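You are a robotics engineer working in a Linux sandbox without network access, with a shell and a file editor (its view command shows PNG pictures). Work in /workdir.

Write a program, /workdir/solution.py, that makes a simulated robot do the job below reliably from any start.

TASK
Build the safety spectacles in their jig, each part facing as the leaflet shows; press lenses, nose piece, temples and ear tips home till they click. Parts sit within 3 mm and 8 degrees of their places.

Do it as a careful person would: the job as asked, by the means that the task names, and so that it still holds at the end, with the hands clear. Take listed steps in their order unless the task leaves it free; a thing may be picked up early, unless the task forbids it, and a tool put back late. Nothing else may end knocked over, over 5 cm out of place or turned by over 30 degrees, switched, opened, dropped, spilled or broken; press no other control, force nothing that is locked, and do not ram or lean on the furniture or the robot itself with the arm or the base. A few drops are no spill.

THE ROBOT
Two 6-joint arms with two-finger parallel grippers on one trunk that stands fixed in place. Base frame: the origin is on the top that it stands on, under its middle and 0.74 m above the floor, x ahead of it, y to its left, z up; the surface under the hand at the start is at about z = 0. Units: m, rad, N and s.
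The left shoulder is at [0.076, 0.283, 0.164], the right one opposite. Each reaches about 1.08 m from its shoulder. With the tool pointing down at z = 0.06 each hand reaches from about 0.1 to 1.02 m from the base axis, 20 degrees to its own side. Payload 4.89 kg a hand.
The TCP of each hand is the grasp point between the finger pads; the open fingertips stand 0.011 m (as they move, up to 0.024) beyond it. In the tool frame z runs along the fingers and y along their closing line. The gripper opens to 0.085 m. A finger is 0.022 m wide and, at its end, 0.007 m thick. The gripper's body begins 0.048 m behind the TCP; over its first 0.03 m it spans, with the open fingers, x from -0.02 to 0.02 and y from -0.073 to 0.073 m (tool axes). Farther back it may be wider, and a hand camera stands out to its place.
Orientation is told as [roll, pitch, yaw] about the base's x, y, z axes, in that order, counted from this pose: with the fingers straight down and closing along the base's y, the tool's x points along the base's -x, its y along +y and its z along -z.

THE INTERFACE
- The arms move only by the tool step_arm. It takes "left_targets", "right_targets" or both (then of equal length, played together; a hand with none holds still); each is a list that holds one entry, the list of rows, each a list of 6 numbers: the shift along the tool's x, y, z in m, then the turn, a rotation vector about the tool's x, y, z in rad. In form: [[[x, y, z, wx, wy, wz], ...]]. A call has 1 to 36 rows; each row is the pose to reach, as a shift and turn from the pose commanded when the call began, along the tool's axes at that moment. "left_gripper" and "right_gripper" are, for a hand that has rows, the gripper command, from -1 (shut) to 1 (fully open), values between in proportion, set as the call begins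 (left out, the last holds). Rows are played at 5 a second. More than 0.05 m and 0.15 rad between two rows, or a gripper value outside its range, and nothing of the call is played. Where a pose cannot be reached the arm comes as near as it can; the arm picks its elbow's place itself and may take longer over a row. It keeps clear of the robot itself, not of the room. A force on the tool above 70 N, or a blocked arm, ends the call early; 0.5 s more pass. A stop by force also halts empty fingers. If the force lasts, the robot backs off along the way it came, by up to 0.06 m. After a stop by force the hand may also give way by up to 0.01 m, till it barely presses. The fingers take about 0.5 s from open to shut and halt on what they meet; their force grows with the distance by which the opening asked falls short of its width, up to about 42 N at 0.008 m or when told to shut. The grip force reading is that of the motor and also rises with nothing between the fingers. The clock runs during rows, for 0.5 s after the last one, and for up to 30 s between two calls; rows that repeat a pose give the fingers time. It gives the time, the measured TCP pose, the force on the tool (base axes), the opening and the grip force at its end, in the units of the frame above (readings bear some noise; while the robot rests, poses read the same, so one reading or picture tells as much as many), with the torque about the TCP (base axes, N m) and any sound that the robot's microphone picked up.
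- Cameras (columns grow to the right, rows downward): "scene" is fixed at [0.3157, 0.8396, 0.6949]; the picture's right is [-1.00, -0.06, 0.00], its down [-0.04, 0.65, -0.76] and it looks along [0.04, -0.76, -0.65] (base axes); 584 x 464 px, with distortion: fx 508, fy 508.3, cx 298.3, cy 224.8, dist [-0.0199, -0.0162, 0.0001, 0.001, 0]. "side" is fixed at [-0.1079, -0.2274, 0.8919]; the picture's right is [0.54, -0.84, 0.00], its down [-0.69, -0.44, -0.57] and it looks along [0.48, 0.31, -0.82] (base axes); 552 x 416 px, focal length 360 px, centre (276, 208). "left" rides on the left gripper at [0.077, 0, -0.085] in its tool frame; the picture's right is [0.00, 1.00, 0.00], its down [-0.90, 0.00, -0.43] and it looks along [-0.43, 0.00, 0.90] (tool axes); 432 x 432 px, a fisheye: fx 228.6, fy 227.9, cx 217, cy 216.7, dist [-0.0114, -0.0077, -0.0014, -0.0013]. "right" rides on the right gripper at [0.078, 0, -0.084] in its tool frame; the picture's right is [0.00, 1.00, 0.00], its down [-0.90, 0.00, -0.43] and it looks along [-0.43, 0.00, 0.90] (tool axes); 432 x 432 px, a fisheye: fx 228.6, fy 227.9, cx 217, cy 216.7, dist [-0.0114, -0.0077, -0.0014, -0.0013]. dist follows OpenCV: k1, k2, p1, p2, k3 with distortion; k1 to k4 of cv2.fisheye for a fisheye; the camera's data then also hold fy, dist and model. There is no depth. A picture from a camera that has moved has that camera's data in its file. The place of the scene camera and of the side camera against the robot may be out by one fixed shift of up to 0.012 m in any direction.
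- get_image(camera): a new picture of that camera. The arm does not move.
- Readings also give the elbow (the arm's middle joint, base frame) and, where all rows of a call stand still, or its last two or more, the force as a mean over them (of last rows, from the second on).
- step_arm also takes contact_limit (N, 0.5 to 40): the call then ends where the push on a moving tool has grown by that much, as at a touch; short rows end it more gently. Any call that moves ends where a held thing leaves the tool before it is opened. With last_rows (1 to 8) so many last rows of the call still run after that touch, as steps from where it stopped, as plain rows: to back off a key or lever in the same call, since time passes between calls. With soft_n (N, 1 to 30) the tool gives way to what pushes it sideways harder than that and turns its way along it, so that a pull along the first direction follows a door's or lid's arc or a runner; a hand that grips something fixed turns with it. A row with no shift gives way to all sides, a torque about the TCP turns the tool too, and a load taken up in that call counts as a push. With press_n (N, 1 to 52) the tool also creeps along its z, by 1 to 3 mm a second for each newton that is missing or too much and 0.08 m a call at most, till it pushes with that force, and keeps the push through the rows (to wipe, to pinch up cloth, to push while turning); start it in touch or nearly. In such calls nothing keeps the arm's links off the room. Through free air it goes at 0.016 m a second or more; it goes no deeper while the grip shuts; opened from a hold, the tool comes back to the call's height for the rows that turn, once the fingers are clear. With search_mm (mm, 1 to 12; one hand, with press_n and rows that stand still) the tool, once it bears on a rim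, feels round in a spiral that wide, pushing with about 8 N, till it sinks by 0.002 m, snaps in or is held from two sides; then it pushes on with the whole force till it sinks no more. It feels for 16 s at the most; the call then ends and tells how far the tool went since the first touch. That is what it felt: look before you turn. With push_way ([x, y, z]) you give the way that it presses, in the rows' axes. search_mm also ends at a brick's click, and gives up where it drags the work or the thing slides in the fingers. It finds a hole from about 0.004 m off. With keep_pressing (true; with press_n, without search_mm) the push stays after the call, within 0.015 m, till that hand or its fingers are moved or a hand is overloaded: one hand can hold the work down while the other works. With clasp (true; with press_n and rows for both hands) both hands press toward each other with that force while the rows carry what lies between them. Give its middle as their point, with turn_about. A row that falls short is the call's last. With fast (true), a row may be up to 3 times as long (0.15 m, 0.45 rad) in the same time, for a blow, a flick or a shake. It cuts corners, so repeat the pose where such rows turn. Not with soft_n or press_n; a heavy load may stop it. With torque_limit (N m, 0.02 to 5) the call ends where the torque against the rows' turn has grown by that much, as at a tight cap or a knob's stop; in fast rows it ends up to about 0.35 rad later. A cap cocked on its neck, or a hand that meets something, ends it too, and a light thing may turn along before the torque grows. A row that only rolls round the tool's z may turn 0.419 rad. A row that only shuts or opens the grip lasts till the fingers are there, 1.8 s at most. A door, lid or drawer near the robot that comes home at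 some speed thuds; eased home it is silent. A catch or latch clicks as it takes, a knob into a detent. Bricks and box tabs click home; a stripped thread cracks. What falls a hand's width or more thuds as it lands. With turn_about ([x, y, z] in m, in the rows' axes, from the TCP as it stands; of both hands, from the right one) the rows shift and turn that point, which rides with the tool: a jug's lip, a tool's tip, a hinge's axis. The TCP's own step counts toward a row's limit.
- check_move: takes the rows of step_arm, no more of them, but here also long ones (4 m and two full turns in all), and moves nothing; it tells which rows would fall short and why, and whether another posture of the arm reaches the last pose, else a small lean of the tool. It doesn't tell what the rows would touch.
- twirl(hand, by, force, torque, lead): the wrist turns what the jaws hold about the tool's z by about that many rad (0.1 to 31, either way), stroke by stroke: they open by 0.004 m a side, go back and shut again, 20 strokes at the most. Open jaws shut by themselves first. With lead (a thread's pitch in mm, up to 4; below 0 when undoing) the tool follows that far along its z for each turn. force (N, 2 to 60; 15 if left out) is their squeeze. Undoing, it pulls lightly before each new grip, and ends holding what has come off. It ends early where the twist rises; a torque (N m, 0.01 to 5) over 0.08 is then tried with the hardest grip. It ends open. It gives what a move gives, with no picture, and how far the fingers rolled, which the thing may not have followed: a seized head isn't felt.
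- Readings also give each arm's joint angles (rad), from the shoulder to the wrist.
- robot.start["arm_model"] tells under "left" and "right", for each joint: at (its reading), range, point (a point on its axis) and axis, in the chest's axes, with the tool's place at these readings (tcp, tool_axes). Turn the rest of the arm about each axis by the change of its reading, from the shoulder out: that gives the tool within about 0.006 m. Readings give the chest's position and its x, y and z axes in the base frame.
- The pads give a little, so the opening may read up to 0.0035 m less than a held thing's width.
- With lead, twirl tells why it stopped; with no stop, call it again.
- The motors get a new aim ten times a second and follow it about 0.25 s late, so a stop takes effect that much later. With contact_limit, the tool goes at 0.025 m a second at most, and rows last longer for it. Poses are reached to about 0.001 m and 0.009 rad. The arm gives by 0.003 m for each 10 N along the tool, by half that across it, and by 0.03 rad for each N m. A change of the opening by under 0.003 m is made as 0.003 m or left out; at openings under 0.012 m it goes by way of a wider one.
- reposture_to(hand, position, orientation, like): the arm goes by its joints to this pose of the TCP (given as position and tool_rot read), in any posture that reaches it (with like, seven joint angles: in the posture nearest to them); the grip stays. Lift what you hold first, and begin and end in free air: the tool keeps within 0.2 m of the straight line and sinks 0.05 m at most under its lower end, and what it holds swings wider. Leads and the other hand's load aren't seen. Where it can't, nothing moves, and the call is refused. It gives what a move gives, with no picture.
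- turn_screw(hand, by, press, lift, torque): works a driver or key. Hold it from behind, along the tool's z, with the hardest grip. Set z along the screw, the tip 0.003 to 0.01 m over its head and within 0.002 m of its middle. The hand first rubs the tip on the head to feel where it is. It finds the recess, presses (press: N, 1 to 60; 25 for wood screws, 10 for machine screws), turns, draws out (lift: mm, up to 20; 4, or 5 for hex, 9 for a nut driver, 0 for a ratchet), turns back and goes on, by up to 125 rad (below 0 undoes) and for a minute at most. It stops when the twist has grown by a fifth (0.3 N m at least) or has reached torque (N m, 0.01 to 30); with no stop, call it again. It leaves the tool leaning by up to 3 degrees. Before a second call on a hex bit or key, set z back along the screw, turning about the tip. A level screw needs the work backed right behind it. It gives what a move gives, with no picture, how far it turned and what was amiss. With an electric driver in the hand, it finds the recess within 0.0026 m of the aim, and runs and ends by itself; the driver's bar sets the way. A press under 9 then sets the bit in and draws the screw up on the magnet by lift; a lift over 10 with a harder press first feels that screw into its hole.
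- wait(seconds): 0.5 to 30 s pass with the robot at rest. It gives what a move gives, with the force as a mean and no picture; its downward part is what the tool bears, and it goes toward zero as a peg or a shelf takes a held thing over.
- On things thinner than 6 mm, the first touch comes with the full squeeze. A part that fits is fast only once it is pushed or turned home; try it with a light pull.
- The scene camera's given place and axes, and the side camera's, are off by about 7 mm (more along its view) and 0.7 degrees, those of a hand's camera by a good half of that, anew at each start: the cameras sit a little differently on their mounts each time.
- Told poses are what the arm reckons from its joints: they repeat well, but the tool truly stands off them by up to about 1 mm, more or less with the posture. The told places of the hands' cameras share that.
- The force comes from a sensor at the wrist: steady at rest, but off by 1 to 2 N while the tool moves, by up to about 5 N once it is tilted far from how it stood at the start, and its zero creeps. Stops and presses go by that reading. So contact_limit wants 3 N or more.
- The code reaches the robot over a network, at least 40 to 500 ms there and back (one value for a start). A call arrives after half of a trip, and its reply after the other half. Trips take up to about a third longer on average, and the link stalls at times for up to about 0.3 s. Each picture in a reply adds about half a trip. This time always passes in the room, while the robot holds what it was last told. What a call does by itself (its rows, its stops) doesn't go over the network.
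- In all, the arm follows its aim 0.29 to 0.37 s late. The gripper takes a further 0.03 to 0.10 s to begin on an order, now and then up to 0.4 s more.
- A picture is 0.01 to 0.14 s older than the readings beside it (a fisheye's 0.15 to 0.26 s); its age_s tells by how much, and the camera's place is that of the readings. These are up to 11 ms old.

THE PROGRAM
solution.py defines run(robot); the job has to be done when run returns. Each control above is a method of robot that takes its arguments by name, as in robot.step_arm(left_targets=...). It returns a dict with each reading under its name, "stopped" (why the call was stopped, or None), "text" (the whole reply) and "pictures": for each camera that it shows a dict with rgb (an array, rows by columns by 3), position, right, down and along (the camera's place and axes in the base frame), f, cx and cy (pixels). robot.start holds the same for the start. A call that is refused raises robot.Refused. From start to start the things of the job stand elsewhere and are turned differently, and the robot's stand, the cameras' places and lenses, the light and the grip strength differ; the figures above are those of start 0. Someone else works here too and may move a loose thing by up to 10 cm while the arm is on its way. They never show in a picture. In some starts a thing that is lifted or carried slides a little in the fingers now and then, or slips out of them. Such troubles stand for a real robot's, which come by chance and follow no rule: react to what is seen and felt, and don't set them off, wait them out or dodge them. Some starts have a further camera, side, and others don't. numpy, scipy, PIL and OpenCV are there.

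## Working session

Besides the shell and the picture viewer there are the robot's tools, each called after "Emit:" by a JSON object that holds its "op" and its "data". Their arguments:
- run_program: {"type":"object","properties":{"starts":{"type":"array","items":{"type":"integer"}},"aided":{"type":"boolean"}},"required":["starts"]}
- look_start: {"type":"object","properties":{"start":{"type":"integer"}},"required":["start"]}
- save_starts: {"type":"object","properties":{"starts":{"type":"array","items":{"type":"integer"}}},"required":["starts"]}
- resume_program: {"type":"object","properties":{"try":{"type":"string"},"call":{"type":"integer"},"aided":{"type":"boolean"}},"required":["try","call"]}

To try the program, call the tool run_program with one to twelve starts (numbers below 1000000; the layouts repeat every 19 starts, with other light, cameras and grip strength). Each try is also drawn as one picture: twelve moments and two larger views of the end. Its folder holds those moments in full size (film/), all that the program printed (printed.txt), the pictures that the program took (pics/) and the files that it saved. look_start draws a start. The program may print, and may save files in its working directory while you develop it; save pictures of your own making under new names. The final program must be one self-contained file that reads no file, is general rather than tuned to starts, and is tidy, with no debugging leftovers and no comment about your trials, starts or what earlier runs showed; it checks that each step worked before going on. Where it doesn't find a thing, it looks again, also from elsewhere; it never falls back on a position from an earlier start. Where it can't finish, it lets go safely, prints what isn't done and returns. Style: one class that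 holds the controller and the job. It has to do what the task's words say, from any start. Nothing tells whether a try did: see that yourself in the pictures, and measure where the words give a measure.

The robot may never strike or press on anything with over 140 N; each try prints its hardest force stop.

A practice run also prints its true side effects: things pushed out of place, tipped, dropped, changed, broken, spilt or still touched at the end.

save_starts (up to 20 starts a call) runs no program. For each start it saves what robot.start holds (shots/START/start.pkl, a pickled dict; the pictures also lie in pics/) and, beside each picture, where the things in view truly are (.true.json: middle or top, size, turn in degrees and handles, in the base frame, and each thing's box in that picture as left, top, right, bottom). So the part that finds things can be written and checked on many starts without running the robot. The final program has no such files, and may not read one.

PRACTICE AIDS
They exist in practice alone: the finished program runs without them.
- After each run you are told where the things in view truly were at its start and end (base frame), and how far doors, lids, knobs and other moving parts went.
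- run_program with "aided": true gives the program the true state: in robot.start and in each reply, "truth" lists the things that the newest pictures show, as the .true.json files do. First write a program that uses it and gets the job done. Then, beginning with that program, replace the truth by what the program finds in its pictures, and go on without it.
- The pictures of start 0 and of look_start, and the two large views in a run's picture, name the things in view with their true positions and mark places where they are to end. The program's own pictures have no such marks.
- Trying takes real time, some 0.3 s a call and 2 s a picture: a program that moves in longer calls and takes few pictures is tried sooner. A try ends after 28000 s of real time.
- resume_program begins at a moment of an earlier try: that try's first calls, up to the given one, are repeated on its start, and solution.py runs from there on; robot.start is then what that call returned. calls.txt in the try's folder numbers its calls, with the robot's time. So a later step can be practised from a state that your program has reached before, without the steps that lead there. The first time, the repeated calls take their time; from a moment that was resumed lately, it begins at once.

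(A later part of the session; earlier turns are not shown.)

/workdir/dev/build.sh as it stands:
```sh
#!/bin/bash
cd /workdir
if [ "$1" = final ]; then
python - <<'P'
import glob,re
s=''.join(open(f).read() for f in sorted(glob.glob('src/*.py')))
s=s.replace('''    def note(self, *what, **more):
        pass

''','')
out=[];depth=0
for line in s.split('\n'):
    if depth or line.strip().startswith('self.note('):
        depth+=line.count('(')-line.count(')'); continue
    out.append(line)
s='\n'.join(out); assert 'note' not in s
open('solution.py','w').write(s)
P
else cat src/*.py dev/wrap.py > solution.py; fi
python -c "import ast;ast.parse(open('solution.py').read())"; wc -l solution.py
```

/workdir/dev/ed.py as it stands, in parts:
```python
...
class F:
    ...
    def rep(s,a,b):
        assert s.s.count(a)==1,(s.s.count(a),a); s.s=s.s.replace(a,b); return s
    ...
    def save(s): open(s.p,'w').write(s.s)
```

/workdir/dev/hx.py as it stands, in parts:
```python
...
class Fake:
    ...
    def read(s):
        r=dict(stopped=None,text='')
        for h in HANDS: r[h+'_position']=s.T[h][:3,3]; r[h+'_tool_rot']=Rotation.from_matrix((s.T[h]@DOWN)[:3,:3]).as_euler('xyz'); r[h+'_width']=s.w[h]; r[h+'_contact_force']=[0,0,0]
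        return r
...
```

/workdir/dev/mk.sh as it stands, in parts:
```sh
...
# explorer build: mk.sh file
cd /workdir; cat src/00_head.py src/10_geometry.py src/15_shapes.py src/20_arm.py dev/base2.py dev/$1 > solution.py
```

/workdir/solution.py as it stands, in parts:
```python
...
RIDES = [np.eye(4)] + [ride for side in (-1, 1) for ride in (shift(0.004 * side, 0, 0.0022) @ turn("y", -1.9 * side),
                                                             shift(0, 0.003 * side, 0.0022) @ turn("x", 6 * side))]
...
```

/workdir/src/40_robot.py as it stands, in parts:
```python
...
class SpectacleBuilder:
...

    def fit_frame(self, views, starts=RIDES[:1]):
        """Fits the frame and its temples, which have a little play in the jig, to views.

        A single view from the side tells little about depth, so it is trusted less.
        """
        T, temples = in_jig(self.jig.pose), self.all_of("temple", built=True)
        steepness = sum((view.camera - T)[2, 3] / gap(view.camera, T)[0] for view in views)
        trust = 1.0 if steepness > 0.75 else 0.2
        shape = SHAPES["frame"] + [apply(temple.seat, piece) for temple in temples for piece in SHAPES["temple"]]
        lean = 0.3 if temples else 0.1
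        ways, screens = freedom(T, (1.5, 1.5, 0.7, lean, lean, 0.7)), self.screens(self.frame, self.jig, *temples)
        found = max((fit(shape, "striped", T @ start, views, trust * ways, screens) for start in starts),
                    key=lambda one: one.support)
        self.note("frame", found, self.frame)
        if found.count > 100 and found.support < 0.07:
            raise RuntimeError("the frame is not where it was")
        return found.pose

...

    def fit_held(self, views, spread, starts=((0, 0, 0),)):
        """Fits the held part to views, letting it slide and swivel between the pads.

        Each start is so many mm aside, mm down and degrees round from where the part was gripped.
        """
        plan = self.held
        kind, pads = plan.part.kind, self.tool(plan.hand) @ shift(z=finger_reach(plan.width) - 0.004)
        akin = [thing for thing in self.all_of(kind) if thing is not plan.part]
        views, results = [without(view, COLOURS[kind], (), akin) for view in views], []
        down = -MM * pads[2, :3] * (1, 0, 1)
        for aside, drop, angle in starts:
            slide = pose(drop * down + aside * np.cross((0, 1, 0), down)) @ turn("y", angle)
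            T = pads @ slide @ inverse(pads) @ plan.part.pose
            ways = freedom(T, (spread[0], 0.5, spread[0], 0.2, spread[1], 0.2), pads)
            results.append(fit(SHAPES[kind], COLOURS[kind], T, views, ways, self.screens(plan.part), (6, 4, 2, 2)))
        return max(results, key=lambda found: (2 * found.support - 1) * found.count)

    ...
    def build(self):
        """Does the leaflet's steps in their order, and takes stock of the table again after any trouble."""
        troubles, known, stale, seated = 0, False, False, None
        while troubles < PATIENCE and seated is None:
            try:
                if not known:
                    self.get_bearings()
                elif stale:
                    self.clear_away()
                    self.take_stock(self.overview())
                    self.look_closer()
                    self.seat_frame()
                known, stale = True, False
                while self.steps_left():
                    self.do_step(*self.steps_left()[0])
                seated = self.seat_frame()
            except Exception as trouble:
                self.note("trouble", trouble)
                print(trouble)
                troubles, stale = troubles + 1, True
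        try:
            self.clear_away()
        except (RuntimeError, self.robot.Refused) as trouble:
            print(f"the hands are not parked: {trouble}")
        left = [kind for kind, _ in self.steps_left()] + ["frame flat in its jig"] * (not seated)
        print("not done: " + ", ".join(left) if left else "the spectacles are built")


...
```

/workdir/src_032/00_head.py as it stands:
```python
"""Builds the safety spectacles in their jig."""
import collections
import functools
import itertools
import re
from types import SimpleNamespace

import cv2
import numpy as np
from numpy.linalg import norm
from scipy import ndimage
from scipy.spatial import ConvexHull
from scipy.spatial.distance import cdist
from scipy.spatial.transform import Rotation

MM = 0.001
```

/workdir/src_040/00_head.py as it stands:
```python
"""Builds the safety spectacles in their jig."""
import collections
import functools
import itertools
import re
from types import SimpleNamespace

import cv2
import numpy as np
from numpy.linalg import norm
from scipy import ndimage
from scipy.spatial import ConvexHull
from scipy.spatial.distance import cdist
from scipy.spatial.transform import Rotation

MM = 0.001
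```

```bash
cd /workdir/dev; cat > /tmp/e.py <<'E'
from ed import F
f=F('src/00_head.py')
f.rep('"""Builds the safety spectacles in their jig."""','''"""Builds the safety spectacles in their jig.

The hand cameras are calibrated on the frame, and each part is found by fitting its shape to their pictures.
In the leaflet's order, a part is gripped (by way of the table if it lies awkwardly), lined up over its seat,
felt into it and pressed till it clicks. The side shields do not click, so they are checked by sight.
"""''')
f.save()
f=F('src/40_robot.py')
f.rep('def fit_frame(self, views, starts=RIDES[:1]):','def fit_frame(self, views, rides=RIDES[:1]):')
f.rep('T @ start, views, trust * ways, screens) for start in starts),','T @ ride, views, trust * ways, screens) for ride in rides),')
f.rep('def fit_held(self, views, spread, starts=((0, 0, 0),)):','def fit_held(self, views, spread, guesses=((0, 0, 0),)):')
f.rep('Each start is so many mm aside','Each guess is so many mm aside')
f.rep('for aside, drop, angle in starts:','for aside, drop, angle in guesses:')
f.rep('except (RuntimeError, self.robot.Refused) as trouble:','except Exception as trouble:')
f.save()
E
PYTHONPATH=$PYTHONPATH:. python /tmp/e.py; export OMP_NUM_THREADS=1; ./build.sh; python hx.py 14 | cut -c1-80; ./build.sh final; cd ..; awk 'length>120' solution.py; grep -n -i -E "open\(|pickle|truth|trial|debug|todo|print\(|layout|\brun [0-9]|import " solution.py; python - <<'E'
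import ast,collections,builtins
src=open('/workdir/solution.py').read(); t=ast.parse(src)
print('classes',[n.name for n in ast.walk(t) if isinstance(n,ast.ClassDef)])
used=collections.Counter([n.id for n in ast.walk(t) if isinstance(n,ast.Name) and isinstance(n.ctx,ast.Load)]+[n.attr for n in ast.walk(t) if isinstance(n,ast.Attribute) and isinstance(n.ctx,ast.Load)])
print('unused defs',[n.name for n in ast.walk(t) if isinstance(n,ast.FunctionDef) and not used[n.name]])
print('unused globals',[x.id for n in t.body if isinstance(n,ast.Assign) for x in n.targets if isinstance(x,ast.Name) and not used[x.id]])
print('unused imports',[a.asname or a.name for n in t.body if isinstance(n,(ast.Import,ast.ImportFrom)) for a in n.names if not used[a.asname or a.name]])
for fn in ast.walk(t):
    if isinstance(fn,ast.FunctionDef):
        st={n.id for n in ast.walk(fn) if isinstance(n,ast.Name) and isinstance(n.ctx,ast.Store)}|{a.arg for a in fn.args.args}
        ld={n.id for n in ast.walk(fn) if isinstance(n,ast.Name) and isinstance(n.ctx,ast.Load)}
        if st-ld-{'_','self'}: print('unused locals',fn.name,st-ld-{'_','self'})
at={n.attr for n in ast.walk(t) if isinstance(n,ast.Attribute) and isinstance(n.ctx,ast.Store)}|{k.arg for n in ast.walk(t) if isinstance(n,ast.Call) and getattr(n.func,'id','')=='SimpleNamespace' for k in n.keywords if k.arg}
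rd={n.attr for n in ast.walk(t) if isinstance(n,ast.Attribute) and isinstance(n.ctx,ast.Load)}
print('unread attrs',at-rd)
E
tail -42 solution.py
```

```text
2141 solution.py
14 OK  9 rows 2197 calls 360 pics 74 cpu 42  | NEAR {'insert>find_mouth>peck': n
2038 solution.py
7:import collections
8:import functools
9:import itertools
10:import re
11:from types import SimpleNamespace
13:import cv2
14:import numpy as np
15:from numpy.linalg import norm
16:from scipy import ndimage
17:from scipy.spatial import ConvexHull
18:from scipy.spatial.distance import cdist
19:from scipy.spatial.transform import Rotation
2027:                print(trouble)
2032:            print(f"the hands are not parked: {trouble}")
2034:        print("not done: " + ", ".join(left) if left else "the spectacles are built")
classes ['SpectacleBuilder']
unused defs ['run', '__init__']
unused globals []
unused imports []
unread attrs set()

    def clear_away(self):
        """Empties both hands and takes them out of the way."""
        if self.held:
            self.put_back()
        for hand in sorted(HANDS, key=lambda hand: -self.aims[hand][2, 3]):
            if gap(self.aims[hand], PARKED[hand])[0] > 0.02 and not self.travel(hand, PARKED[hand], required=False):
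                self.feel(hand, shift(z=np.clip(0.25 - self.aims[hand][2, 3], 0.01, 0.1)) @ self.aims[hand], 0.005, 10)
                self.park(hand)

    def steps_left(self):
        return STEPS[len(self.all_of(*HOLDS, built=True)):]

    def build(self):
        """Does the leaflet's steps in their order, and takes stock of the table again after any trouble."""
        troubles, known, stale, seated = 0, False, False, None
        while troubles < PATIENCE and seated is None:
            try:
                if not known:
                    self.get_bearings()
                elif stale:
                    self.clear_away()
                    self.take_stock(self.overview())
                    self.look_closer()
                    self.seat_frame()
                known, stale = True, False
                while self.steps_left():
                    self.do_step(*self.steps_left()[0])
                seated = self.seat_frame()
            except Exception as trouble:
                print(trouble)
                troubles, stale = troubles + 1, True
        try:
            self.clear_away()
        except Exception as trouble:
            print(f"the hands are not parked: {trouble}")
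        left = [kind for kind, _ in self.steps_left()] + ["frame flat in its jig"] * (not seated)
        print("not done: " + ", ".join(left) if left else "the spectacles are built")


def run(robot):
    SpectacleBuilder(robot).build()
```

```bash
cd /workdir && wc -l solution.py && md5sum solution.py && python -c "import ast;ast.parse(open('solution.py').read());print('ok')" && grep -n "note(\|truth\|open(" solution.py | head; ls
```

```text
2038 solution.py
6dc7a129e20890c3ab57f63610e44771  solution.py
ok
dev
pics
runs
shots
solution.py
src
src_024
src_026
src_028
src_032
src_040
start0
v
```

Emit:
{"op": "run_program", "data": {"starts": [1000,1001,1002,1003,1004,1005,1006,1007,1008,1009,1010,1011], "aided": false}}

```text
start 1000: the program ran to its end; ended at 890 s after 507 calls; force stops 0; side effects: none; picture: runs/045_start1000/film.png
truly, at the start (base frame, m): side shield middle [0.26, -0.092, 0.025], turned -89.0 degrees; side shield middle [0.348, -0.179, 0.017], turned 129.0 degrees; nose piece middle [0.085, 0.027, 0.006], turned -96.0 degrees; safety lens middle [0.242, 0.27, 0.025], turned -101.0 degrees; safety frame temple middle [0.226, -0.167, 0.066], turned -96.0 degrees; ear tip middle [0.207, -0.285, 0.034], turned -96.0 degrees; safety lens middle [0.224, 0.182, 0.025], turned -101.0 degrees; safety frame temple middle [0.298, -0.174, 0.066], turned -96.0 degrees; ear tip middle [0.279, -0.293, 0.034], turned -96.0 degrees; leaflet middle [0.518, -0.088, 0.133], turned -90.0 degrees; sealed poly bag box middle [0.63, -0.52, 0.035], turned -93.0 degrees; safety frame front middle [0.25, 0.0, 0.03], turned -90.0 degrees
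truly, at the end (base frame, m): side shield middle [0.248, -0.066, 0.051], turned -90.0 degrees; side shield middle [0.247, 0.067, 0.051], turned -90.0 degrees; nose piece middle [0.251, 0.0, 0.035], turned -89.0 degrees; safety lens middle [0.25, 0.033, 0.031], turned -89.0 degrees; safety frame temple middle [0.26, -0.066, 0.088], turned -89.0 degrees; ear tip middle [0.255, 0.067, 0.157], turned -90.0 degrees; safety lens middle [0.251, -0.033, 0.031], turned -89.0 degrees; safety frame temple middle [0.258, 0.067, 0.088], turned -90.0 degrees; ear tip middle [0.256, -0.066, 0.157], turned -90.0 degrees; sealed screw box middle [0.62, 0.524, 0.105], turned -86.0 degrees; steel test ball middle [0.362, 0.385, 0.012], turned -85.0 degrees; odds tin middle [0.362, 0.385, 0.009], turned -85.0 degrees; sealed screw box middle [0.62, 0.53, 0.035], turned -93.0 degrees; sealed poly bag box middle [0.63, -0.52, 0.035], turned -93.0 degrees
truly, parts that move: safety frame bench lamp switch turns from 0 (shut) to 20 (open) degrees: 20 at the start, 20 to 20 on the way, 20 at the end
the spectacles are built

start 1001: the program ran to its end; ended at 836 s after 474 calls; force stops 1, the hardest at 70 N; side effects: none; picture: runs/045_start1001/film.png
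truly, at the start (base frame, m): side shield middle [0.216, -0.1, 0.029], turned -48.0 degrees; side shield middle [0.425, -0.059, 0.017], turned 38.0 degrees; nose piece middle [0.187, 0.104, 0.006], turned 134.0 degrees; safety lens middle [0.349, 0.348, 0.025], turned -95.0 degrees; safety frame temple middle [0.213, -0.047, 0.066], turned -124.0 degrees; ear tip middle [0.141, -0.143, 0.034], turned -124.0 degrees; safety lens middle [0.341, 0.258, 0.025], turned -95.0 degrees; safety frame temple middle [0.273, -0.087, 0.066], turned -124.0 degrees; ear tip middle [0.201, -0.183, 0.034], turned -124.0 degrees; sealed screw box middle [0.67, 0.624, 0.105], turned -86.0 degrees; sealed screw box middle [0.67, 0.63, 0.035], turned -93.0 degrees; leaflet middle [0.61, 0.066, 0.133], turned -88.0 degrees; steel test ball middle [0.338, 0.492, 0.012], turned -64.0 degrees; odds tin middle [0.338, 0.492, 0.009], turned -64.0 degrees; lens rest middle [0.315, 0.305, 0.011], turned -95.0 degrees; sealed poly bag box middle [0.68, -0.42, 0.035], turned -93.0 degrees
truly, at the end (base frame, m): side shield middle [0.297, 0.034, 0.051], turned -90.0 degrees; side shield middle [0.299, 0.167, 0.051], turned -91.0 degrees; nose piece middle [0.301, 0.101, 0.035], turned -91.0 degrees; safety lens middle [0.3, 0.134, 0.031], turned -91.0 degrees; safety frame temple middle [0.31, 0.167, 0.088], turned -90.0 degrees; ear tip middle [0.306, 0.167, 0.157], turned -90.0 degrees; safety lens middle [0.3, 0.068, 0.031], turned -91.0 degrees; safety frame temple middle [0.308, 0.034, 0.088], turned -91.0 degrees; ear tip middle [0.305, 0.034, 0.157], turned -91.0 degrees; sealed screw box middle [0.67, 0.624, 0.105], turned -86.0 degrees; sealed poly bag box middle [0.68, -0.42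, 0.035], turned -93.0 degrees; steel test ball middle [0.338, 0.492, 0.012], turned -64.0 degrees; odds tin middle [0.338, 0.492, 0.009], turned -64.0 degrees
truly, parts that move: safety frame bench lamp switch turns from 0 (shut) to 20 (open) degrees: 20 at the start, 20 to 20 on the way, 20 at the end
the spectacles are built

start 1002: the program ran to its end; ended at 855 s after 476 calls; force stops 0; side effects: none; picture: runs/045_start1002/film.png
truly, at the start (base frame, m): side shield middle [0.391, -0.069, 0.017], turned 180.0 degrees; side shield middle [0.384, 0.009, 0.017], turned 75.0 degrees; nose piece middle [0.386, 0.077, 0.006], turned -142.0 degrees; safety lens middle [0.27, 0.272, 0.025], turned -70.0 degrees; safety frame temple middle [0.224, -0.172, 0.066], turned -106.0 degrees; ear tip middle [0.184, -0.286, 0.034], turned -106.0 degrees; safety lens middle [0.301, 0.188, 0.025], turned -70.0 degrees; safety frame temple middle [0.293, -0.193, 0.066], turned -106.0 degrees; ear tip middle [0.254, -0.306, 0.034], turned -106.0 degrees; leaflet middle [0.6, -0.013, 0.133], turned -90.0 degrees; sealed poly bag box middle [0.68, -0.52, 0.035], turned -93.0 degrees; safety frame front middle [0.3, 0.0, 0.03], turned -90.0 degrees; lens rest middle [0.257, 0.22, 0.011], turned -70.0 degrees
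truly, at the end (base frame, m): side shield middle [0.298, -0.067, 0.051], turned -88.0 degrees; side shield middle [0.297, 0.067, 0.051], turned -90.0 degrees; nose piece middle [0.301, 0.0, 0.035], turned -90.0 degrees; safety lens middle [0.3, -0.033, 0.031], turned -90.0 degrees; safety frame temple middle [0.309, 0.067, 0.088], turned -90.0 degrees; ear tip middle [0.305, 0.067, 0.157], turned -91.0 degrees; safety lens middle [0.3, 0.033, 0.031], turned -90.0 degrees; safety frame temple middle [0.309, -0.066, 0.088], turned -90.0 degrees; ear tip middle [0.305, -0.066, 0.157], turned -90.0 degrees; safety frame bench lamp switch middle [0.737, 0.653, 0.341], turned to 20.0 degrees (shut 0.0, open 20.0); sealed screw box middle [0.67, 0.524, 0.105], turned -86.0 degrees; steel test ball middle [0.283, 0.412, 0.012], turned -54.0 degrees
truly, parts that move: safety frame bench lamp switch turns from 0 (shut) to 20 (open) degrees: 20 at the start, 20 to 20 on the way, 20 at the end
the spectacles are built

start 1003: the program ran to its end; ended at 813 s after 480 calls; force stops 0; side effects: none; picture: runs/045_start1003/film.png
truly, at the start (base frame, m): side shield middle [0.45, -0.097, 0.017], turned -69.0 degrees; side shield middle [0.359, -0.003, 0.017], turned -162.0 degrees; nose piece middle [0.431, 0.096, 0.006], turned 29.0 degrees; safety lens middle [0.259, 0.267, 0.025], turned -67.0 degrees; safety frame temple middle [0.186, -0.173, 0.066], turned -116.0 degrees; ear tip middle [0.127, -0.277, 0.034], turned -116.0 degrees; safety lens middle [0.295, 0.184, 0.025], turned -67.0 degrees; safety frame temple middle [0.251, -0.205, 0.066], turned -116.0 degrees; ear tip middle [0.192, -0.309, 0.034], turned -116.0 degrees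; leaflet middle [0.637, -0.02, 0.133], turned -91.0 degrees; sealed poly bag box middle [0.68, -0.52, 0.035], turned -93.0 degrees; safety frame front middle [0.3, 0.0, 0.03], turned -90.0 degrees
truly, at the end (base frame, m): side shield middle [0.298, -0.066, 0.051], turned -90.0 degrees; side shield middle [0.298, 0.067, 0.051], turned -93.0 degrees; nose piece middle [0.301, 0.0, 0.035], turned -90.0 degrees; safety lens middle [0.3, -0.033, 0.031], turned -90.0 degrees; safety frame temple middle [0.309, 0.067, 0.088], turned -90.0 degrees; ear tip middle [0.305, 0.067, 0.157], turned -90.0 degrees; safety lens middle [0.3, 0.033, 0.031], turned -90.0 degrees; safety frame temple middle [0.309, -0.066, 0.088], turned -90.0 degrees; ear tip middle [0.306, -0.066, 0.157], turned -90.0 degrees; sealed screw box middle [0.67, 0.524, 0.105], turned -86.0 degrees
truly, parts that move: safety frame bench lamp switch turns from 0 (shut) to 20 (open) degrees: 20 at the start, 20 to 20 on the way, 20 at the end
the spectacles are built

start 1004: the program ran to its end; ended at 923 s after 478 calls; force stops 0; side effects: none; picture: runs/045_start1004/film.png
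truly, at the start (base frame, m): side shield middle [0.208, -0.242, 0.017], turned -43.0 degrees; side shield middle [0.283, -0.266, 0.017], turned -38.0 degrees; nose piece middle [0.135, 0.118, 0.006], turned 177.0 degrees; safety lens middle [0.323, 0.381, 0.025], turned -75.0 degrees; safety frame temple middle [0.293, -0.067, 0.066], turned -78.0 degrees; ear tip middle [0.312, -0.186, 0.034], turned -78.0 degrees; safety lens middle [0.346, 0.294, 0.025], turned -75.0 degrees; safety frame temple middle [0.364, -0.052, 0.066], turned -78.0 degrees; ear tip middle [0.383, -0.171, 0.034], turned -78.0 degrees; leaflet middle [0.599, 0.206, 0.133], turned -88.0 degrees; safety frame front middle [0.3, 0.1, 0.03], turned -90.0 degrees; lens rest middle [0.306, 0.33, 0.011], turned -75.0 degrees; temple holder middle [0.338, -0.119, 0.015], turned -78.0 degrees; sealed poly bag box middle [0.68, -0.42, 0.035], turned -93.0 degrees
truly, at the end (base frame, m): side shield middle [0.297, 0.166, 0.051], turned -88.0 degrees; side shield middle [0.299, 0.034, 0.051], turned -89.0 degrees; nose piece middle [0.301, 0.1, 0.035], turned -89.0 degrees; safety lens middle [0.3, 0.133, 0.031], turned -89.0 degrees; safety frame temple middle [0.31, 0.034, 0.088], turned -89.0 degrees; ear tip middle [0.306, 0.033, 0.157], turned -89.0 degrees; safety lens middle [0.301, 0.067, 0.031], turned -89.0 degrees; safety frame temple middle [0.308, 0.167, 0.088], turned -89.0 degrees; ear tip middle [0.304, 0.167, 0.157], turned -90.0 degrees; leaflet middle [0.599, 0.206, 0.133], turned -88.0 degrees; sealed screw box middle [0.67, 0.624, 0.105], turned -86.0 degrees; sealed poly bag box middle [0.68, -0.42, 0.035], turned -93.0 degrees; lens rest middle [0.306, 0.33, 0.011],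 turned -75.0 degrees
truly, parts that move: safety frame bench lamp switch turns from 0 (shut) to 20 (open) degrees: 20 at the start, 20 to 20 on the way, 20 at the end
the spectacles are built

start 1005: the program ran to its end; ended at 900 s after 481 calls; force stops 0; side effects: none; picture: runs/045_start1005/film.png
truly, at the start (base frame, m): side shield middle [0.361, -0.193, 0.017], turned 144.0 degrees; side shield middle [0.317, 0.109, 0.017], turned -166.0 degrees; nose piece middle [0.376, -0.034, 0.006], turned 39.0 degrees; safety lens middle [0.182, 0.275, 0.025], turned -65.0 degrees; safety frame temple middle [0.227, -0.193, 0.066], turned -104.0 degrees; ear tip middle [0.191, -0.308, 0.034], turned -104.0 degrees; safety lens middle [0.22, 0.194, 0.025], turned -65.0 degrees; safety frame temple middle [0.297, -0.211, 0.066], turned -104.0 degrees; ear tip middle [0.261, -0.326, 0.034], turned -104.0 degrees; leaflet middle [0.567, 0.016, 0.133], turned -77.0 degrees; sealed poly bag box middle [0.63, -0.52, 0.035], turned -93.0 degrees; safety frame front middle [0.25, 0.0, 0.03], turned -90.0 degrees
truly, at the end (base frame, m): side shield middle [0.248, -0.067, 0.051], turned -90.0 degrees; side shield middle [0.248, 0.066, 0.051], turned -89.0 degrees; nose piece middle [0.251, -0.001, 0.035], turned -90.0 degrees; safety lens middle [0.25, -0.034, 0.031], turned -90.0 degrees; safety frame temple middle [0.259, -0.067, 0.088], turned -90.0 degrees; ear tip middle [0.256, 0.066, 0.157], turned -90.0 degrees; safety lens middle [0.25, 0.032, 0.031], turned -90.0 degrees; safety frame temple middle [0.259, 0.066, 0.088], turned -90.0 degrees; ear tip middle [0.255, -0.067, 0.157], turned -90.0 degrees; sealed screw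 box middle [0.62, 0.524, 0.105], turned -86.0 degrees; sealed screw box middle [0.62, 0.53, 0.035], turned -93.0 degrees; sealed poly bag box middle [0.63, -0.52, 0.035], turned -93.0 degrees
truly, parts that move: safety frame bench lamp switch turns from 0 (shut) to 20 (open) degrees: 20 at the start, 20 to 20 on the way, 20 at the end
the spectacles are built

start 1006: the program ran to its end; ended at 625 s after 420 calls; force stops 0; side effects: none; picture: runs/045_start1006/film.png
truly, at the start (base frame, m): side shield middle [0.396, -0.222, 0.029], turned 4.0 degrees; side shield middle [0.225, -0.152, 0.017], turned -38.0 degrees; nose piece middle [0.401, -0.019, 0.006], turned 43.0 degrees; safety lens middle [0.243, 0.259, 0.025], turned -101.0 degrees; safety frame temple middle [0.307, -0.194, 0.066], turned -81.0 degrees; ear tip middle [0.319, -0.314, 0.034], turned -81.0 degrees; safety lens middle [0.226, 0.171, 0.025], turned -101.0 degrees; safety frame temple middle [0.378, -0.183, 0.066], turned -81.0 degrees; ear tip middle [0.39, -0.303, 0.034], turned -81.0 degrees; leaflet middle [0.597, 0.097, 0.133], turned -100.0 degrees; sealed poly bag box middle [0.68, -0.52, 0.035], turned -93.0 degrees; temple holder middle [0.348, -0.249, 0.015], turned -81.0 degrees; safety frame front middle [0.3, 0.0, 0.03], turned -90.0 degrees; steel test ball middle [0.399, 0.315, 0.012], turned -118.0 degrees
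truly, at the end (base frame, m): side shield middle [0.396, -0.222, 0.029], turned 4.0 degrees; side shield middle [0.225, -0.152, 0.017], turned -38.0 degrees; nose piece middle [0.401, -0.019, 0.006], turned 43.0 degrees; safety lens middle [0.243, 0.259, 0.025], turned -101.0 degrees; safety frame temple middle [0.307, -0.194, 0.066], turned -81.0 degrees; ear tip middle [0.319, -0.314, 0.034], turned -81.0 degrees; safety lens middle [0.226, 0.171, 0.025], turned -101.0 degrees; safety frame temple middle [0.378, -0.183, 0.066], turned -81.0 degrees; ear tip middle [0.39, -0.303, 0.034], turned -81.0 degrees; sealed screw box middle [0.67, 0.524, 0.105], turned -86.0 degrees; steel test ball middle [0.399, 0.315, 0.012], turned -118.0 degrees; odds tin middle [0.399, 0.315, 0.009], turned -118.0 degrees
truly, parts that move: safety frame bench lamp switch turns from 0 (shut) to 20 (open) degrees: 20 at the start, 20 to 20 on the way, 20 at the end
the right camera does not see the frame clearly
the right camera does not see the frame clearly
the right camera does not see the frame clearly
the right camera does not see the frame clearly
the right camera does not see the frame clearly
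the right camera does not see the frame clearly
the right camera does not see the frame clearly
the right camera does not see the frame clearly
the right camera does not see the frame clearly
the right camera does not see the frame clearly
the right camera does not see the frame clearly
the right camera does not see the frame clearly
the right camera does not see the frame clearly
the right camera does not see the frame clearly
not done: lens, lens, nose piece, temple, temple, side shield, side shield, ear tip, ear tip, frame flat in its jig

start 1007: the program ran to its end; ended at 842 s after 471 calls; force stops 0; side effects: none; picture: runs/045_start1007/film.png
truly, at the start (base frame, m): side shield middle [0.184, -0.105, 0.017], turned 89.0 degrees; side shield middle [0.18, 0.041, 0.017], turned -112.0 degrees; nose piece middle [0.222, 0.096, 0.006], turned 90.0 degrees; safety lens middle [0.348, 0.402, 0.025], turned -109.0 degrees; safety frame temple middle [0.315, -0.035, 0.066], turned -111.0 degrees; ear tip middle [0.267, -0.145, 0.034], turned -111.0 degrees; safety lens middle [0.319, 0.317, 0.025], turned -109.0 degrees; safety frame temple middle [0.383, -0.061, 0.066], turned -111.0 degrees; ear tip middle [0.335, -0.171, 0.034], turned -111.0 degrees; leaflet middle [0.555, 0.065, 0.133], turned -92.0 degrees; sealed poly bag box middle [0.68, -0.37, 0.035], turned -93.0 degrees; safety frame front middle [0.3, 0.15, 0.03], turned -90.0 degrees; temple holder middle [0.325, -0.103, 0.015], turned -111.0 degrees; lens rest middle [0.305, 0.369, 0.011], turned -109.0 degrees
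truly, at the end (base frame, m): side shield middle [0.298, 0.084, 0.051], turned -88.0 degrees; side shield middle [0.297, 0.217, 0.051], turned -90.0 degrees; nose piece middle [0.301, 0.15, 0.035], turned -90.0 degrees; safety lens middle [0.3, 0.117, 0.031], turned -90.0 degrees; safety frame temple middle [0.31, 0.084, 0.088], turned -90.0 degrees; ear tip middle [0.305, 0.217, 0.157], turned -90.0 degrees; safety lens middle [0.3, 0.183, 0.031], turned -90.0 degrees; safety frame temple middle [0.309, 0.217, 0.088], turned -90.0 degrees; ear tip middle [0.306, 0.084, 0.157], turned -90.0 degrees; sealed poly bag box middle [0.68, -0.37, 0.035], turned -93.0 degrees; lens rest middle [0.305, 0.369, 0.011], turned -109.0 degrees
the spectacles are built

start 1008: the program ran to its end; ended at 850 s after 486 calls; force stops 0; side effects: none; picture: runs/045_start1008/film.png
truly, at the start (base frame, m): side shield middle [0.187, -0.292, 0.017], turned 57.0 degrees; side shield middle [0.398, -0.237, 0.029], turned 99.0 degrees; nose piece middle [0.196, 0.229, 0.006], turned 166.0 degrees; safety lens middle [0.425, 0.196, 0.025], turned -98.0 degrees; safety frame temple middle [0.368, -0.196, 0.066], turned -88.0 degrees; ear tip middle [0.367, -0.316, 0.034], turned -88.0 degrees; safety lens middle [0.412, 0.107, 0.025], turned -98.0 degrees; safety frame temple middle [0.44, -0.193, 0.066], turned -88.0 degrees; ear tip middle [0.439, -0.313, 0.034], turned -88.0 degrees; leaflet middle [0.633, -0.019, 0.133], turned -89.0 degrees; lens rest middle [0.389, 0.156, 0.011], turned -98.0 degrees; sealed poly bag box middle [0.68, -0.57, 0.035], turned -93.0 degrees; safety frame front middle [0.3, -0.05, 0.03], turned -90.0 degrees; temple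 holder middle [0.404, -0.255, 0.015], turned -88.0 degrees; sealed screw box middle [0.67, 0.474, 0.105], turned -86.0 degrees
truly, at the end (base frame, m): side shield middle [0.298, 0.016, 0.051], turned -91.0 degrees; side shield middle [0.297, -0.117, 0.051], turned -91.0 degrees; nose piece middle [0.301, -0.05, 0.035], turned -90.0 degrees; safety lens middle [0.3, -0.017, 0.031], turned -90.0 degrees; safety frame temple middle [0.309, -0.117, 0.088], turned -91.0 degrees; ear tip middle [0.305, -0.117, 0.157], turned -90.0 degrees; safety lens middle [0.3, -0.083, 0.031], turned -91.0 degrees; safety frame temple middle [0.309, 0.016, 0.088], turned -90.0 degrees; ear tip middle [0.306, 0.016, 0.157], turned -91.0 degrees; sealed screw box middle [0.67, 0.474, 0.105], turned -86.0 degrees; sealed screw box middle [0.67, 0.48, 0.035], turned -93.0 degrees; temple holder middle [0.404, -0.255, 0.015], turned -88.0 degrees
truly, parts that move: safety frame bench lamp switch turns from 0 (shut) to 20 (open) degrees: 20 at the start, 20 to 20 on the way, 20 at the end
the spectacles are built

start 1009: the program ran to its end; ended at 1362 s after 687 calls; force stops 0; side effects: none; picture: runs/045_start1009/film.png
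truly, at the start (base frame, m): side shield middle [0.146, -0.092, 0.017], turned 86.0 degrees; side shield middle [0.174, -0.237, 0.017], turned 172.0 degrees; nose piece middle [0.409, 0.082, 0.006], turned -84.0 degrees; safety lens middle [0.341, 0.32, 0.025], turned -94.0 degrees; safety frame temple middle [0.243, -0.132, 0.066], turned -87.0 degrees; ear tip middle [0.242, -0.252, 0.034], turned -87.0 degrees; safety lens middle [0.335, 0.23, 0.025], turned -94.0 degrees; safety frame temple middle [0.315, -0.129, 0.066], turned -87.0 degrees; ear tip middle [0.314, -0.249, 0.034], turned -87.0 degrees; leaflet middle [0.563, 0.02, 0.133], turned -87.0 degrees; sealed poly bag box middle [0.63, -0.47, 0.035], turned -93.0 degrees; temple holder middle [0.279, -0.191, 0.015], turned -87.0 degrees; lens rest middle [0.308, 0.277, 0.011], turned -94.0 degrees; sealed screw box middle [0.62, 0.574, 0.105], turned -86.0 degrees; safety frame front middle [0.25, 0.05, 0.03], turned -90.0 degrees
truly, at the end (base frame, m): side shield middle [0.248, 0.116, 0.051], turned -87.0 degrees; side shield middle [0.248, -0.016, 0.051], turned -91.0 degrees; nose piece middle [0.251, 0.05, 0.035], turned -90.0 degrees; safety lens middle [0.25, 0.083, 0.031], turned -90.0 degrees; safety frame temple middle [0.259, -0.016, 0.088], turned -90.0 degrees; ear tip middle [0.255, -0.016, 0.157], turned -91.0 degrees; safety lens middle [0.25, 0.017, 0.031], turned -90.0 degrees; safety frame temple middle [0.259, 0.117, 0.088], turned -90.0 degrees; ear tip middle [0.255, 0.117, 0.157], turned -90.0 degrees; sealed screw box middle [0.62, 0.574, 0.105], turned -86.0 degrees; sealed poly bag box middle [0.63, -0.47, 0.035], turned -93.0 degrees
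truly, parts that move: safety frame bench lamp switch turns from 0 (shut) to 20 (open) degrees: 20 at the start, 20 to 20 on the way, 20 at the end
the lens slipped out of the fingers
the side shield slipped out of the fingers
the spectacles are built

start 1010: the program ran to its end; ended at 968 s after 531 calls; force stops 0; side effects: none; picture: runs/045_start1010/film.png
truly, at the start (base frame, m): side shield middle [0.228, -0.349, 0.017], turned -124.0 degrees; side shield middle [0.396, -0.042, 0.017], turned -8.0 degrees; nose piece middle [0.196, 0.031, 0.006], turned 82.0 degrees; safety lens middle [0.224, 0.247, 0.025], turned -74.0 degrees; safety frame temple middle [0.346, -0.159, 0.066], turned -88.0 degrees; ear tip middle [0.344, -0.28, 0.034], turned -88.0 degrees; safety lens middle [0.249, 0.16, 0.025], turned -74.0 degrees; safety frame temple middle [0.418, -0.157, 0.066], turned -88.0 degrees; ear tip middle [0.416, -0.277, 0.034], turned -88.0 degrees; leaflet middle [0.619, 0.064, 0.133], turned -93.0 degrees; sealed poly bag box middle [0.68, -0.52, 0.035], turned -93.0 degrees; safety frame front middle [0.3, 0.0, 0.03], turned -90.0 degrees
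truly, at the end (base frame, m): side shield middle [0.298, -0.067, 0.051], turned -87.0 degrees; side shield middle [0.298, 0.066, 0.051], turned -90.0 degrees; nose piece middle [0.301, 0.0, 0.035], turned -91.0 degrees; safety lens middle [0.3, 0.033, 0.031], turned -90.0 degrees; safety frame temple middle [0.309, -0.067, 0.088], turned -90.0 degrees; ear tip middle [0.306, -0.067, 0.157], turned -90.0 degrees; safety lens middle [0.3, -0.033, 0.031], turned -90.0 degrees; safety frame temple middle [0.31, 0.066, 0.088], turned -91.0 degrees; ear tip middle [0.306, 0.066, 0.157], turned -91.0 degrees; sealed screw box middle [0.67, 0.524, 0.105], turned -86.0 degrees; steel test ball middle [0.366, 0.384, 0.012], turned -118.0 degrees; odds tin middle [0.366, 0.384, 0.009], turned -118.0 degrees
truly, parts that move: safety frame bench lamp switch turns from 0 (shut) to 20 (open) degrees: 20 at the start, 20 to 20 on the way, 20 at the end
the spectacles are built

start 1011: the program ran to its end; ended at 1037 s after 555 calls; force stops 0; side effects: none; picture: runs/045_start1011/film.png
truly, at the start (base frame, m): side shield middle [0.174, 0.228, 0.005], turned 139.0 degrees; side shield middle [0.266, -0.137, 0.017], turned 1.0 degrees; nose piece middle [0.42, 0.379, 0.006], turned 163.0 degrees; safety lens middle [0.259, 0.379, 0.025], turned -94.0 degrees; safety frame temple middle [0.131, -0.114, 0.066], turned -67.0 degrees; ear tip middle [0.173, -0.227, 0.034], turned -67.0 degrees; safety lens middle [0.252, 0.289, 0.025], turned -94.0 degrees; safety frame temple middle [0.197, -0.086, 0.066], turned -67.0 degrees; ear tip middle [0.239, -0.199, 0.034], turned -67.0 degrees; sealed screw box middle [0.57, 0.624, 0.105],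 turned -86.0 degrees; leaflet middle [0.532, 0.065, 0.133], turned -96.0 degrees; sealed screw box middle [0.57, 0.63, 0.035], turned -93.0 degrees; steel test ball middle [0.194, 0.492, 0.012], turned -75.0 degrees; odds tin middle [0.194, 0.492, 0.009], turned -75.0 degrees; lens rest middle [0.226, 0.336, 0.011], turned -94.0 degrees
truly, at the end (base frame, m): side shield middle [0.198, 0.166, 0.051], turned -89.0 degrees; side shield middle [0.198, 0.033, 0.051], turned -90.0 degrees; nose piece middle [0.201, 0.099, 0.035], turned -89.0 degrees; safety lens middle [0.2, 0.132, 0.031], turned -90.0 degrees; safety frame temple middle [0.209, 0.166, 0.088], turned -89.0 degrees; ear tip middle [0.206, 0.033, 0.157], turned -90.0 degrees; safety lens middle [0.2, 0.066, 0.031], turned -90.0 degrees; safety frame temple middle [0.21, 0.033, 0.088], turned -90.0 degrees; ear tip middle [0.205, 0.166, 0.157], turned -91.0 degrees; sealed screw box middle [0.57, 0.624, 0.105], turned -86.0 degrees; sealed poly bag box middle [0.58, -0.42, 0.035], turned -93.0 degrees
truly, parts that move: safety frame bench lamp switch turns from 0 (shut) to 20 (open) degrees: 20 at the start, 20 to 20 on the way, 20 at the end
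the spectacles are built
```

View /workdir/runs/045_start1006/film.png

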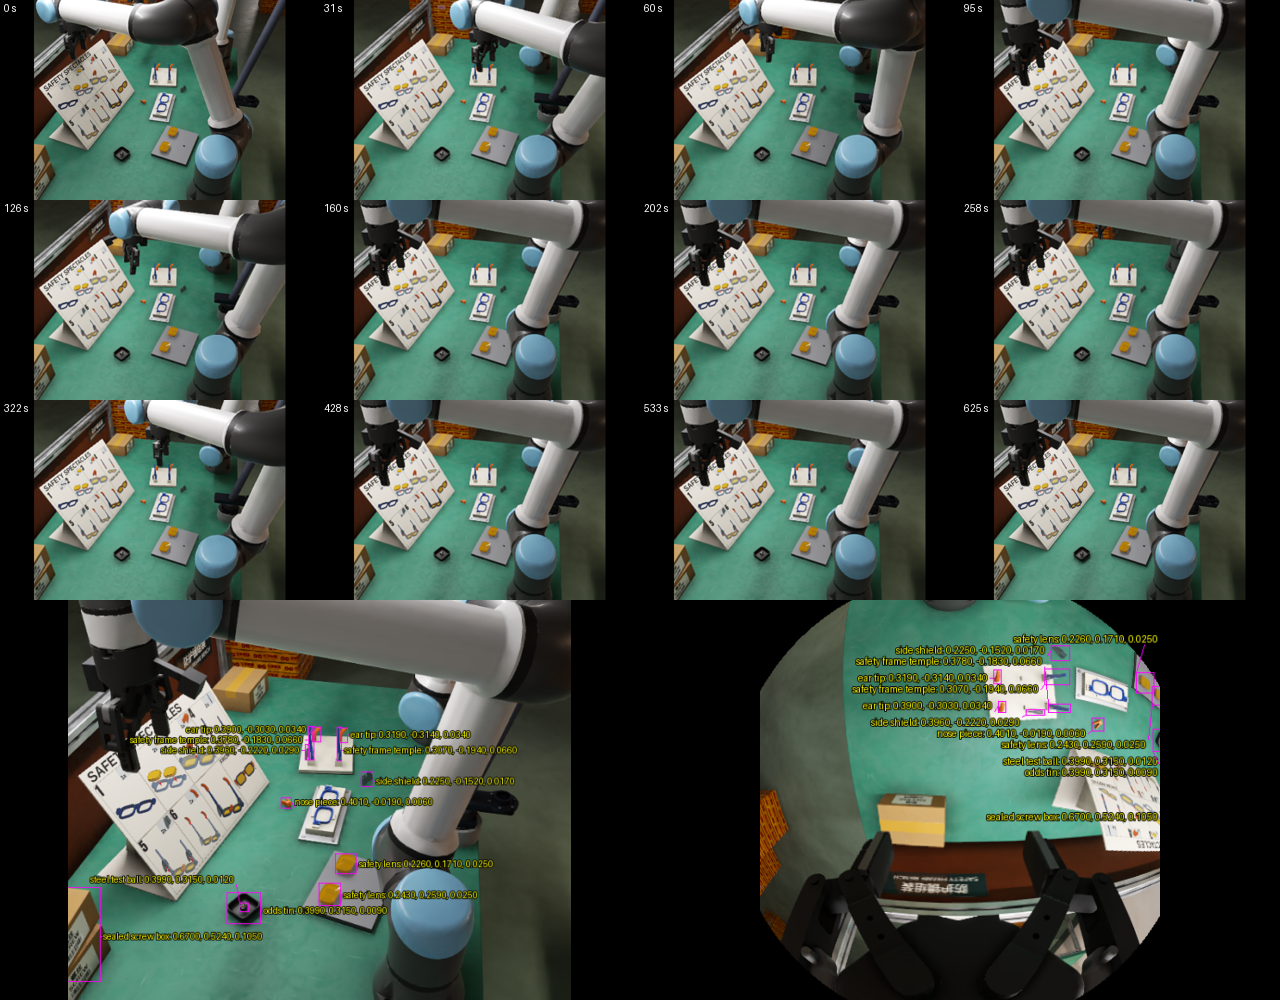

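```bash
cd /workdir && cp solution.py dev/solution_045.py && cp -r src src_045 && ls runs/045_start1006 runs/045_start1006/pics | head -60; head -70 runs/045_start1006/calls.txt; grep -n "does not see the frame" -B60 -A30 src/40_robot.py
```

```text
runs/045_start1006:
calls.txt
film
film.png
pics
printed.txt
solution.py

runs/045_start1006/pics:
000_left.json
000_left.png
000_right.json
000_right.png
000_scene.json
000_scene.png
000_side.json
000_side.png
006_right.json
006_right.png
009_right.json
009_right.png
014_right.json
014_right.png
017_right.json
017_right.png
024_left.json
024_left.png
028_left.json
028_left.png
033_left.json
033_left.png
036_left.json
036_left.png
042_left.json
042_left.png
045_left.json
045_left.png
050_left.json
050_left.png
053_left.json
053_left.png
060_right.json
060_right.png
064_right.json
064_right.png
069_right.json
069_right.png
072_right.json
072_right.png
078_right.json
078_right.png
081_right.json
081_right.png
086_right.json
086_right.png
089_right.json
089_right.png
096_left.json
096_left.png
100_left.json
1 0.2 s check_move
2 3.8 s step_arm
3 3.9 s check_move
4 6.1 s step_arm
5 6.2 s get_image
6 6.5 s check_move
7 9.2 s step_arm
8 9.3 s get_image
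9 9.8 s check_move
10 14.6 s step_arm
11 15.6 s step_arm
12 15.7 s get_image
13 16.1 s check_move
14 18.3 s step_arm
15 18.4 s get_image
16 18.7 s check_move
17 23.5 s step_arm
18 25.3 s step_arm
19 25.4 s check_move
20 28.0 s step_arm
21 28.2 s get_image
22 28.4 s check_move
23 31.1 s step_arm
24 31.2 s get_image
25 31.5 s check_move
26 36.3 s step_arm
27 37.3 s step_arm
28 37.5 s get_image
29 37.7 s check_move
30 39.9 s step_arm
31 40.0 s get_image
32 45.2 s check_move
33 50.0 s step_arm
34 51.6 s step_arm
35 51.8 s get_image
36 52.1 s check_move
37 54.7 s step_arm
38 54.8 s get_image
39 55.1 s check_move
40 59.9 s step_arm
41 60.9 s step_arm
42 61.0 s get_image
43 61.3 s check_move
44 63.5 s step_arm
45 63.6 s get_image
46 63.9 s check_move
47 68.7 s step_arm
48 69.9 s step_arm
49 70.1 s check_move
50 72.5 s step_arm
51 72.6 s get_image
52 72.9 s check_move
53 75.5 s step_arm
54 75.6 s get_image
55 75.9 s check_move
56 80.7 s step_arm
57 81.7 s step_arm
58 81.8 s get_image
59 82.1 s check_move
60 84.3 s step_arm
61 84.5 s get_image
62 89.3 s check_move
63 94.2 s step_arm
64 95.4 s step_arm
65 95.5 s get_image
66 95.8 s check_move
67 98.4 s step_arm
68 98.5 s get_image
69 98.8 s check_move
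70 103.7 s step_arm
241-        self.things.append(SimpleNamespace(kind=kind, pose=T, seat=None, score=1.0))
242-        return self.things[-1]
243-
244-    def forget(self, part):
245-        self.things = [thing for thing in self.things if thing is not part]
246-
247-    def look_round(self, hand, thing, count, earlier=(), face=None, distance=0.13, slants=(12, 32, 50)):
248-        """Close views of a thing from well spread directions, by choice along the axis face."""
249-        self.ready_fingers(hand, WIDEST)
250-        space, balls, screens = self.space(hand), hand_balls(WIDEST), self.screens(thing)
251-        target, points = centre(thing.kind, thing.pose), skin(thing.kind)
252-        points = apply(thing.pose, points[::len(points) // 60])
253-        options, views = [], []
254-        for yaw, slant, farther in itertools.product(range(-180, 180, 30), slants, (0, 0.05, 0.11)):
255-            T = hand_pose(target, yaw, slant - 17)
256-            back = apply(turn("z", yaw) @ turn("y", -slant), (0, 0, 1.0))
257-            T[:3, 3] += back * (distance + farther) - T[:3, :3] @ CAMERA
258-            if self.room(space, T, balls) > 0.012:
259-                blocked = hidden(apply(T, CAMERA), points, screens).mean()
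260-                facing = 0 if face is None else min(abs(back @ face), 0.6)
261-                options.append((T, back, facing - 5 * farther - 1.5 * blocked))
262-        seen_from = [view.camera[:3, 3] - target for view in earlier]
263-
264-        def worth(option):
265-            T, back, merit = option
266-            novelty = min([1.1] + [np.arccos(np.clip(back @ way / norm(way), -1, 1)) for way in seen_from])
267-            rolls = [posture(self.arms[hand], one).joints[5] for one in (T, self.aims[hand])]
268-            return merit + novelty - 0.05 * abs(rolls[0] - rolls[1])
269-
270-        for _ in range(count + 6):
271-            if options and len(views) < count:
272-                T, back, _ = options.pop(int(np.argmax([worth(option) for option in options])))
273-                if self.travel(hand, T, required=False):
274-                    views.append(self.look(hand))
275-                    seen_from.append(back)
276-        return views
277-
278-    def overview(self):
279-        """Views of the whole table from above by both hands, from other places each time."""
280-        views, aside = [], (0.0, 0.04, -0.04)[self.surveys % 3]
281-        self.surveys += 1
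282-        for hand in sorted(HANDS, key=lambda hand: self.aims[hand][2, 3]):
283-            self.park(OTHER[hand])
284-            side = -self.arms[hand].side
285-            for x, y, yaw, lean in ((0.36, 0.36, 0, -15), (0.27, 0.1, -20, -5), (0.42, 0.1, -165, -8),
286-                                    (0.42, 0.3, -135, -12)):
287-                T = hand_pose((x + aside / 2, side * (y - aside), 0.3), side * (yaw + 400 * abs(aside)), lean)
288-                if self.travel(hand, T, required=False):
289-                    self.ready_fingers(hand, WIDEST)
290-                    views.append(self.look(hand))
291-        return views
292-
293-    def calibrate(self, hand, views):
294-        """Finds how a camera sits on its hand, from its views of the frame."""
295-        views = [view for view in views if view.hand == hand]
296-        shape, T = SHAPES["frame"], self.frame.pose
297-        found = fit(shape, "blue", T, views, freedom(T, (15, 15, 0, 0, 0, 5)), (), (14, 10, 7, 5, 3, 2, 2),
298-                    [0.005, 0.005, 0.01, 0.01, 0.01, 0.01])
299-        self.note("calib", found, self.frame)
300-        if found.support < 0.4:
301:            raise RuntimeError(f"the {hand} camera does not see the frame clearly")
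302-        self.mounts[hand] = self.mounts[hand] @ found.mount
303-        self.jig.pose = found.pose @ shift(z=-JIG_HEIGHT)
304-        self.place_frame(found.pose)
305-        self.settle(views)
306-
307-    def place_frame(self, T):
308-        self.frame.pose = T
309-        for thing in self.things:
310-            if thing.seat is not None:
311-                thing.pose = T @ thing.seat
312-
313-    def get_bearings(self):
314-        """Finds the frame, calibrates both cameras on it and takes stock of the table."""
315-        self.things = []
316-        views = self.overview()
317-        self.frame, self.jig = self.add("frame", np.eye(4)), self.add("jig", np.eye(4))
318-        for hand in HANDS:
319-            own = [view for view in views if view.hand == hand]
320-            self.frame.pose = find_frame(own)
321-            self.calibrate(hand, own)
322-        self.take_stock(views)
323-        for hand in HANDS[::-1]:
324-            self.park(OTHER[hand])
325-            views += self.look_round(hand, self.frame, 4, distance=0.125)
326-            self.calibrate(hand, views)
327-        self.take_stock(views)
328-        self.look_closer()
329-
330-    def take_stock(self, views):
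331-        """Finds the leaflet, the plates, the loose parts and other obstacles in views of the table."""
```

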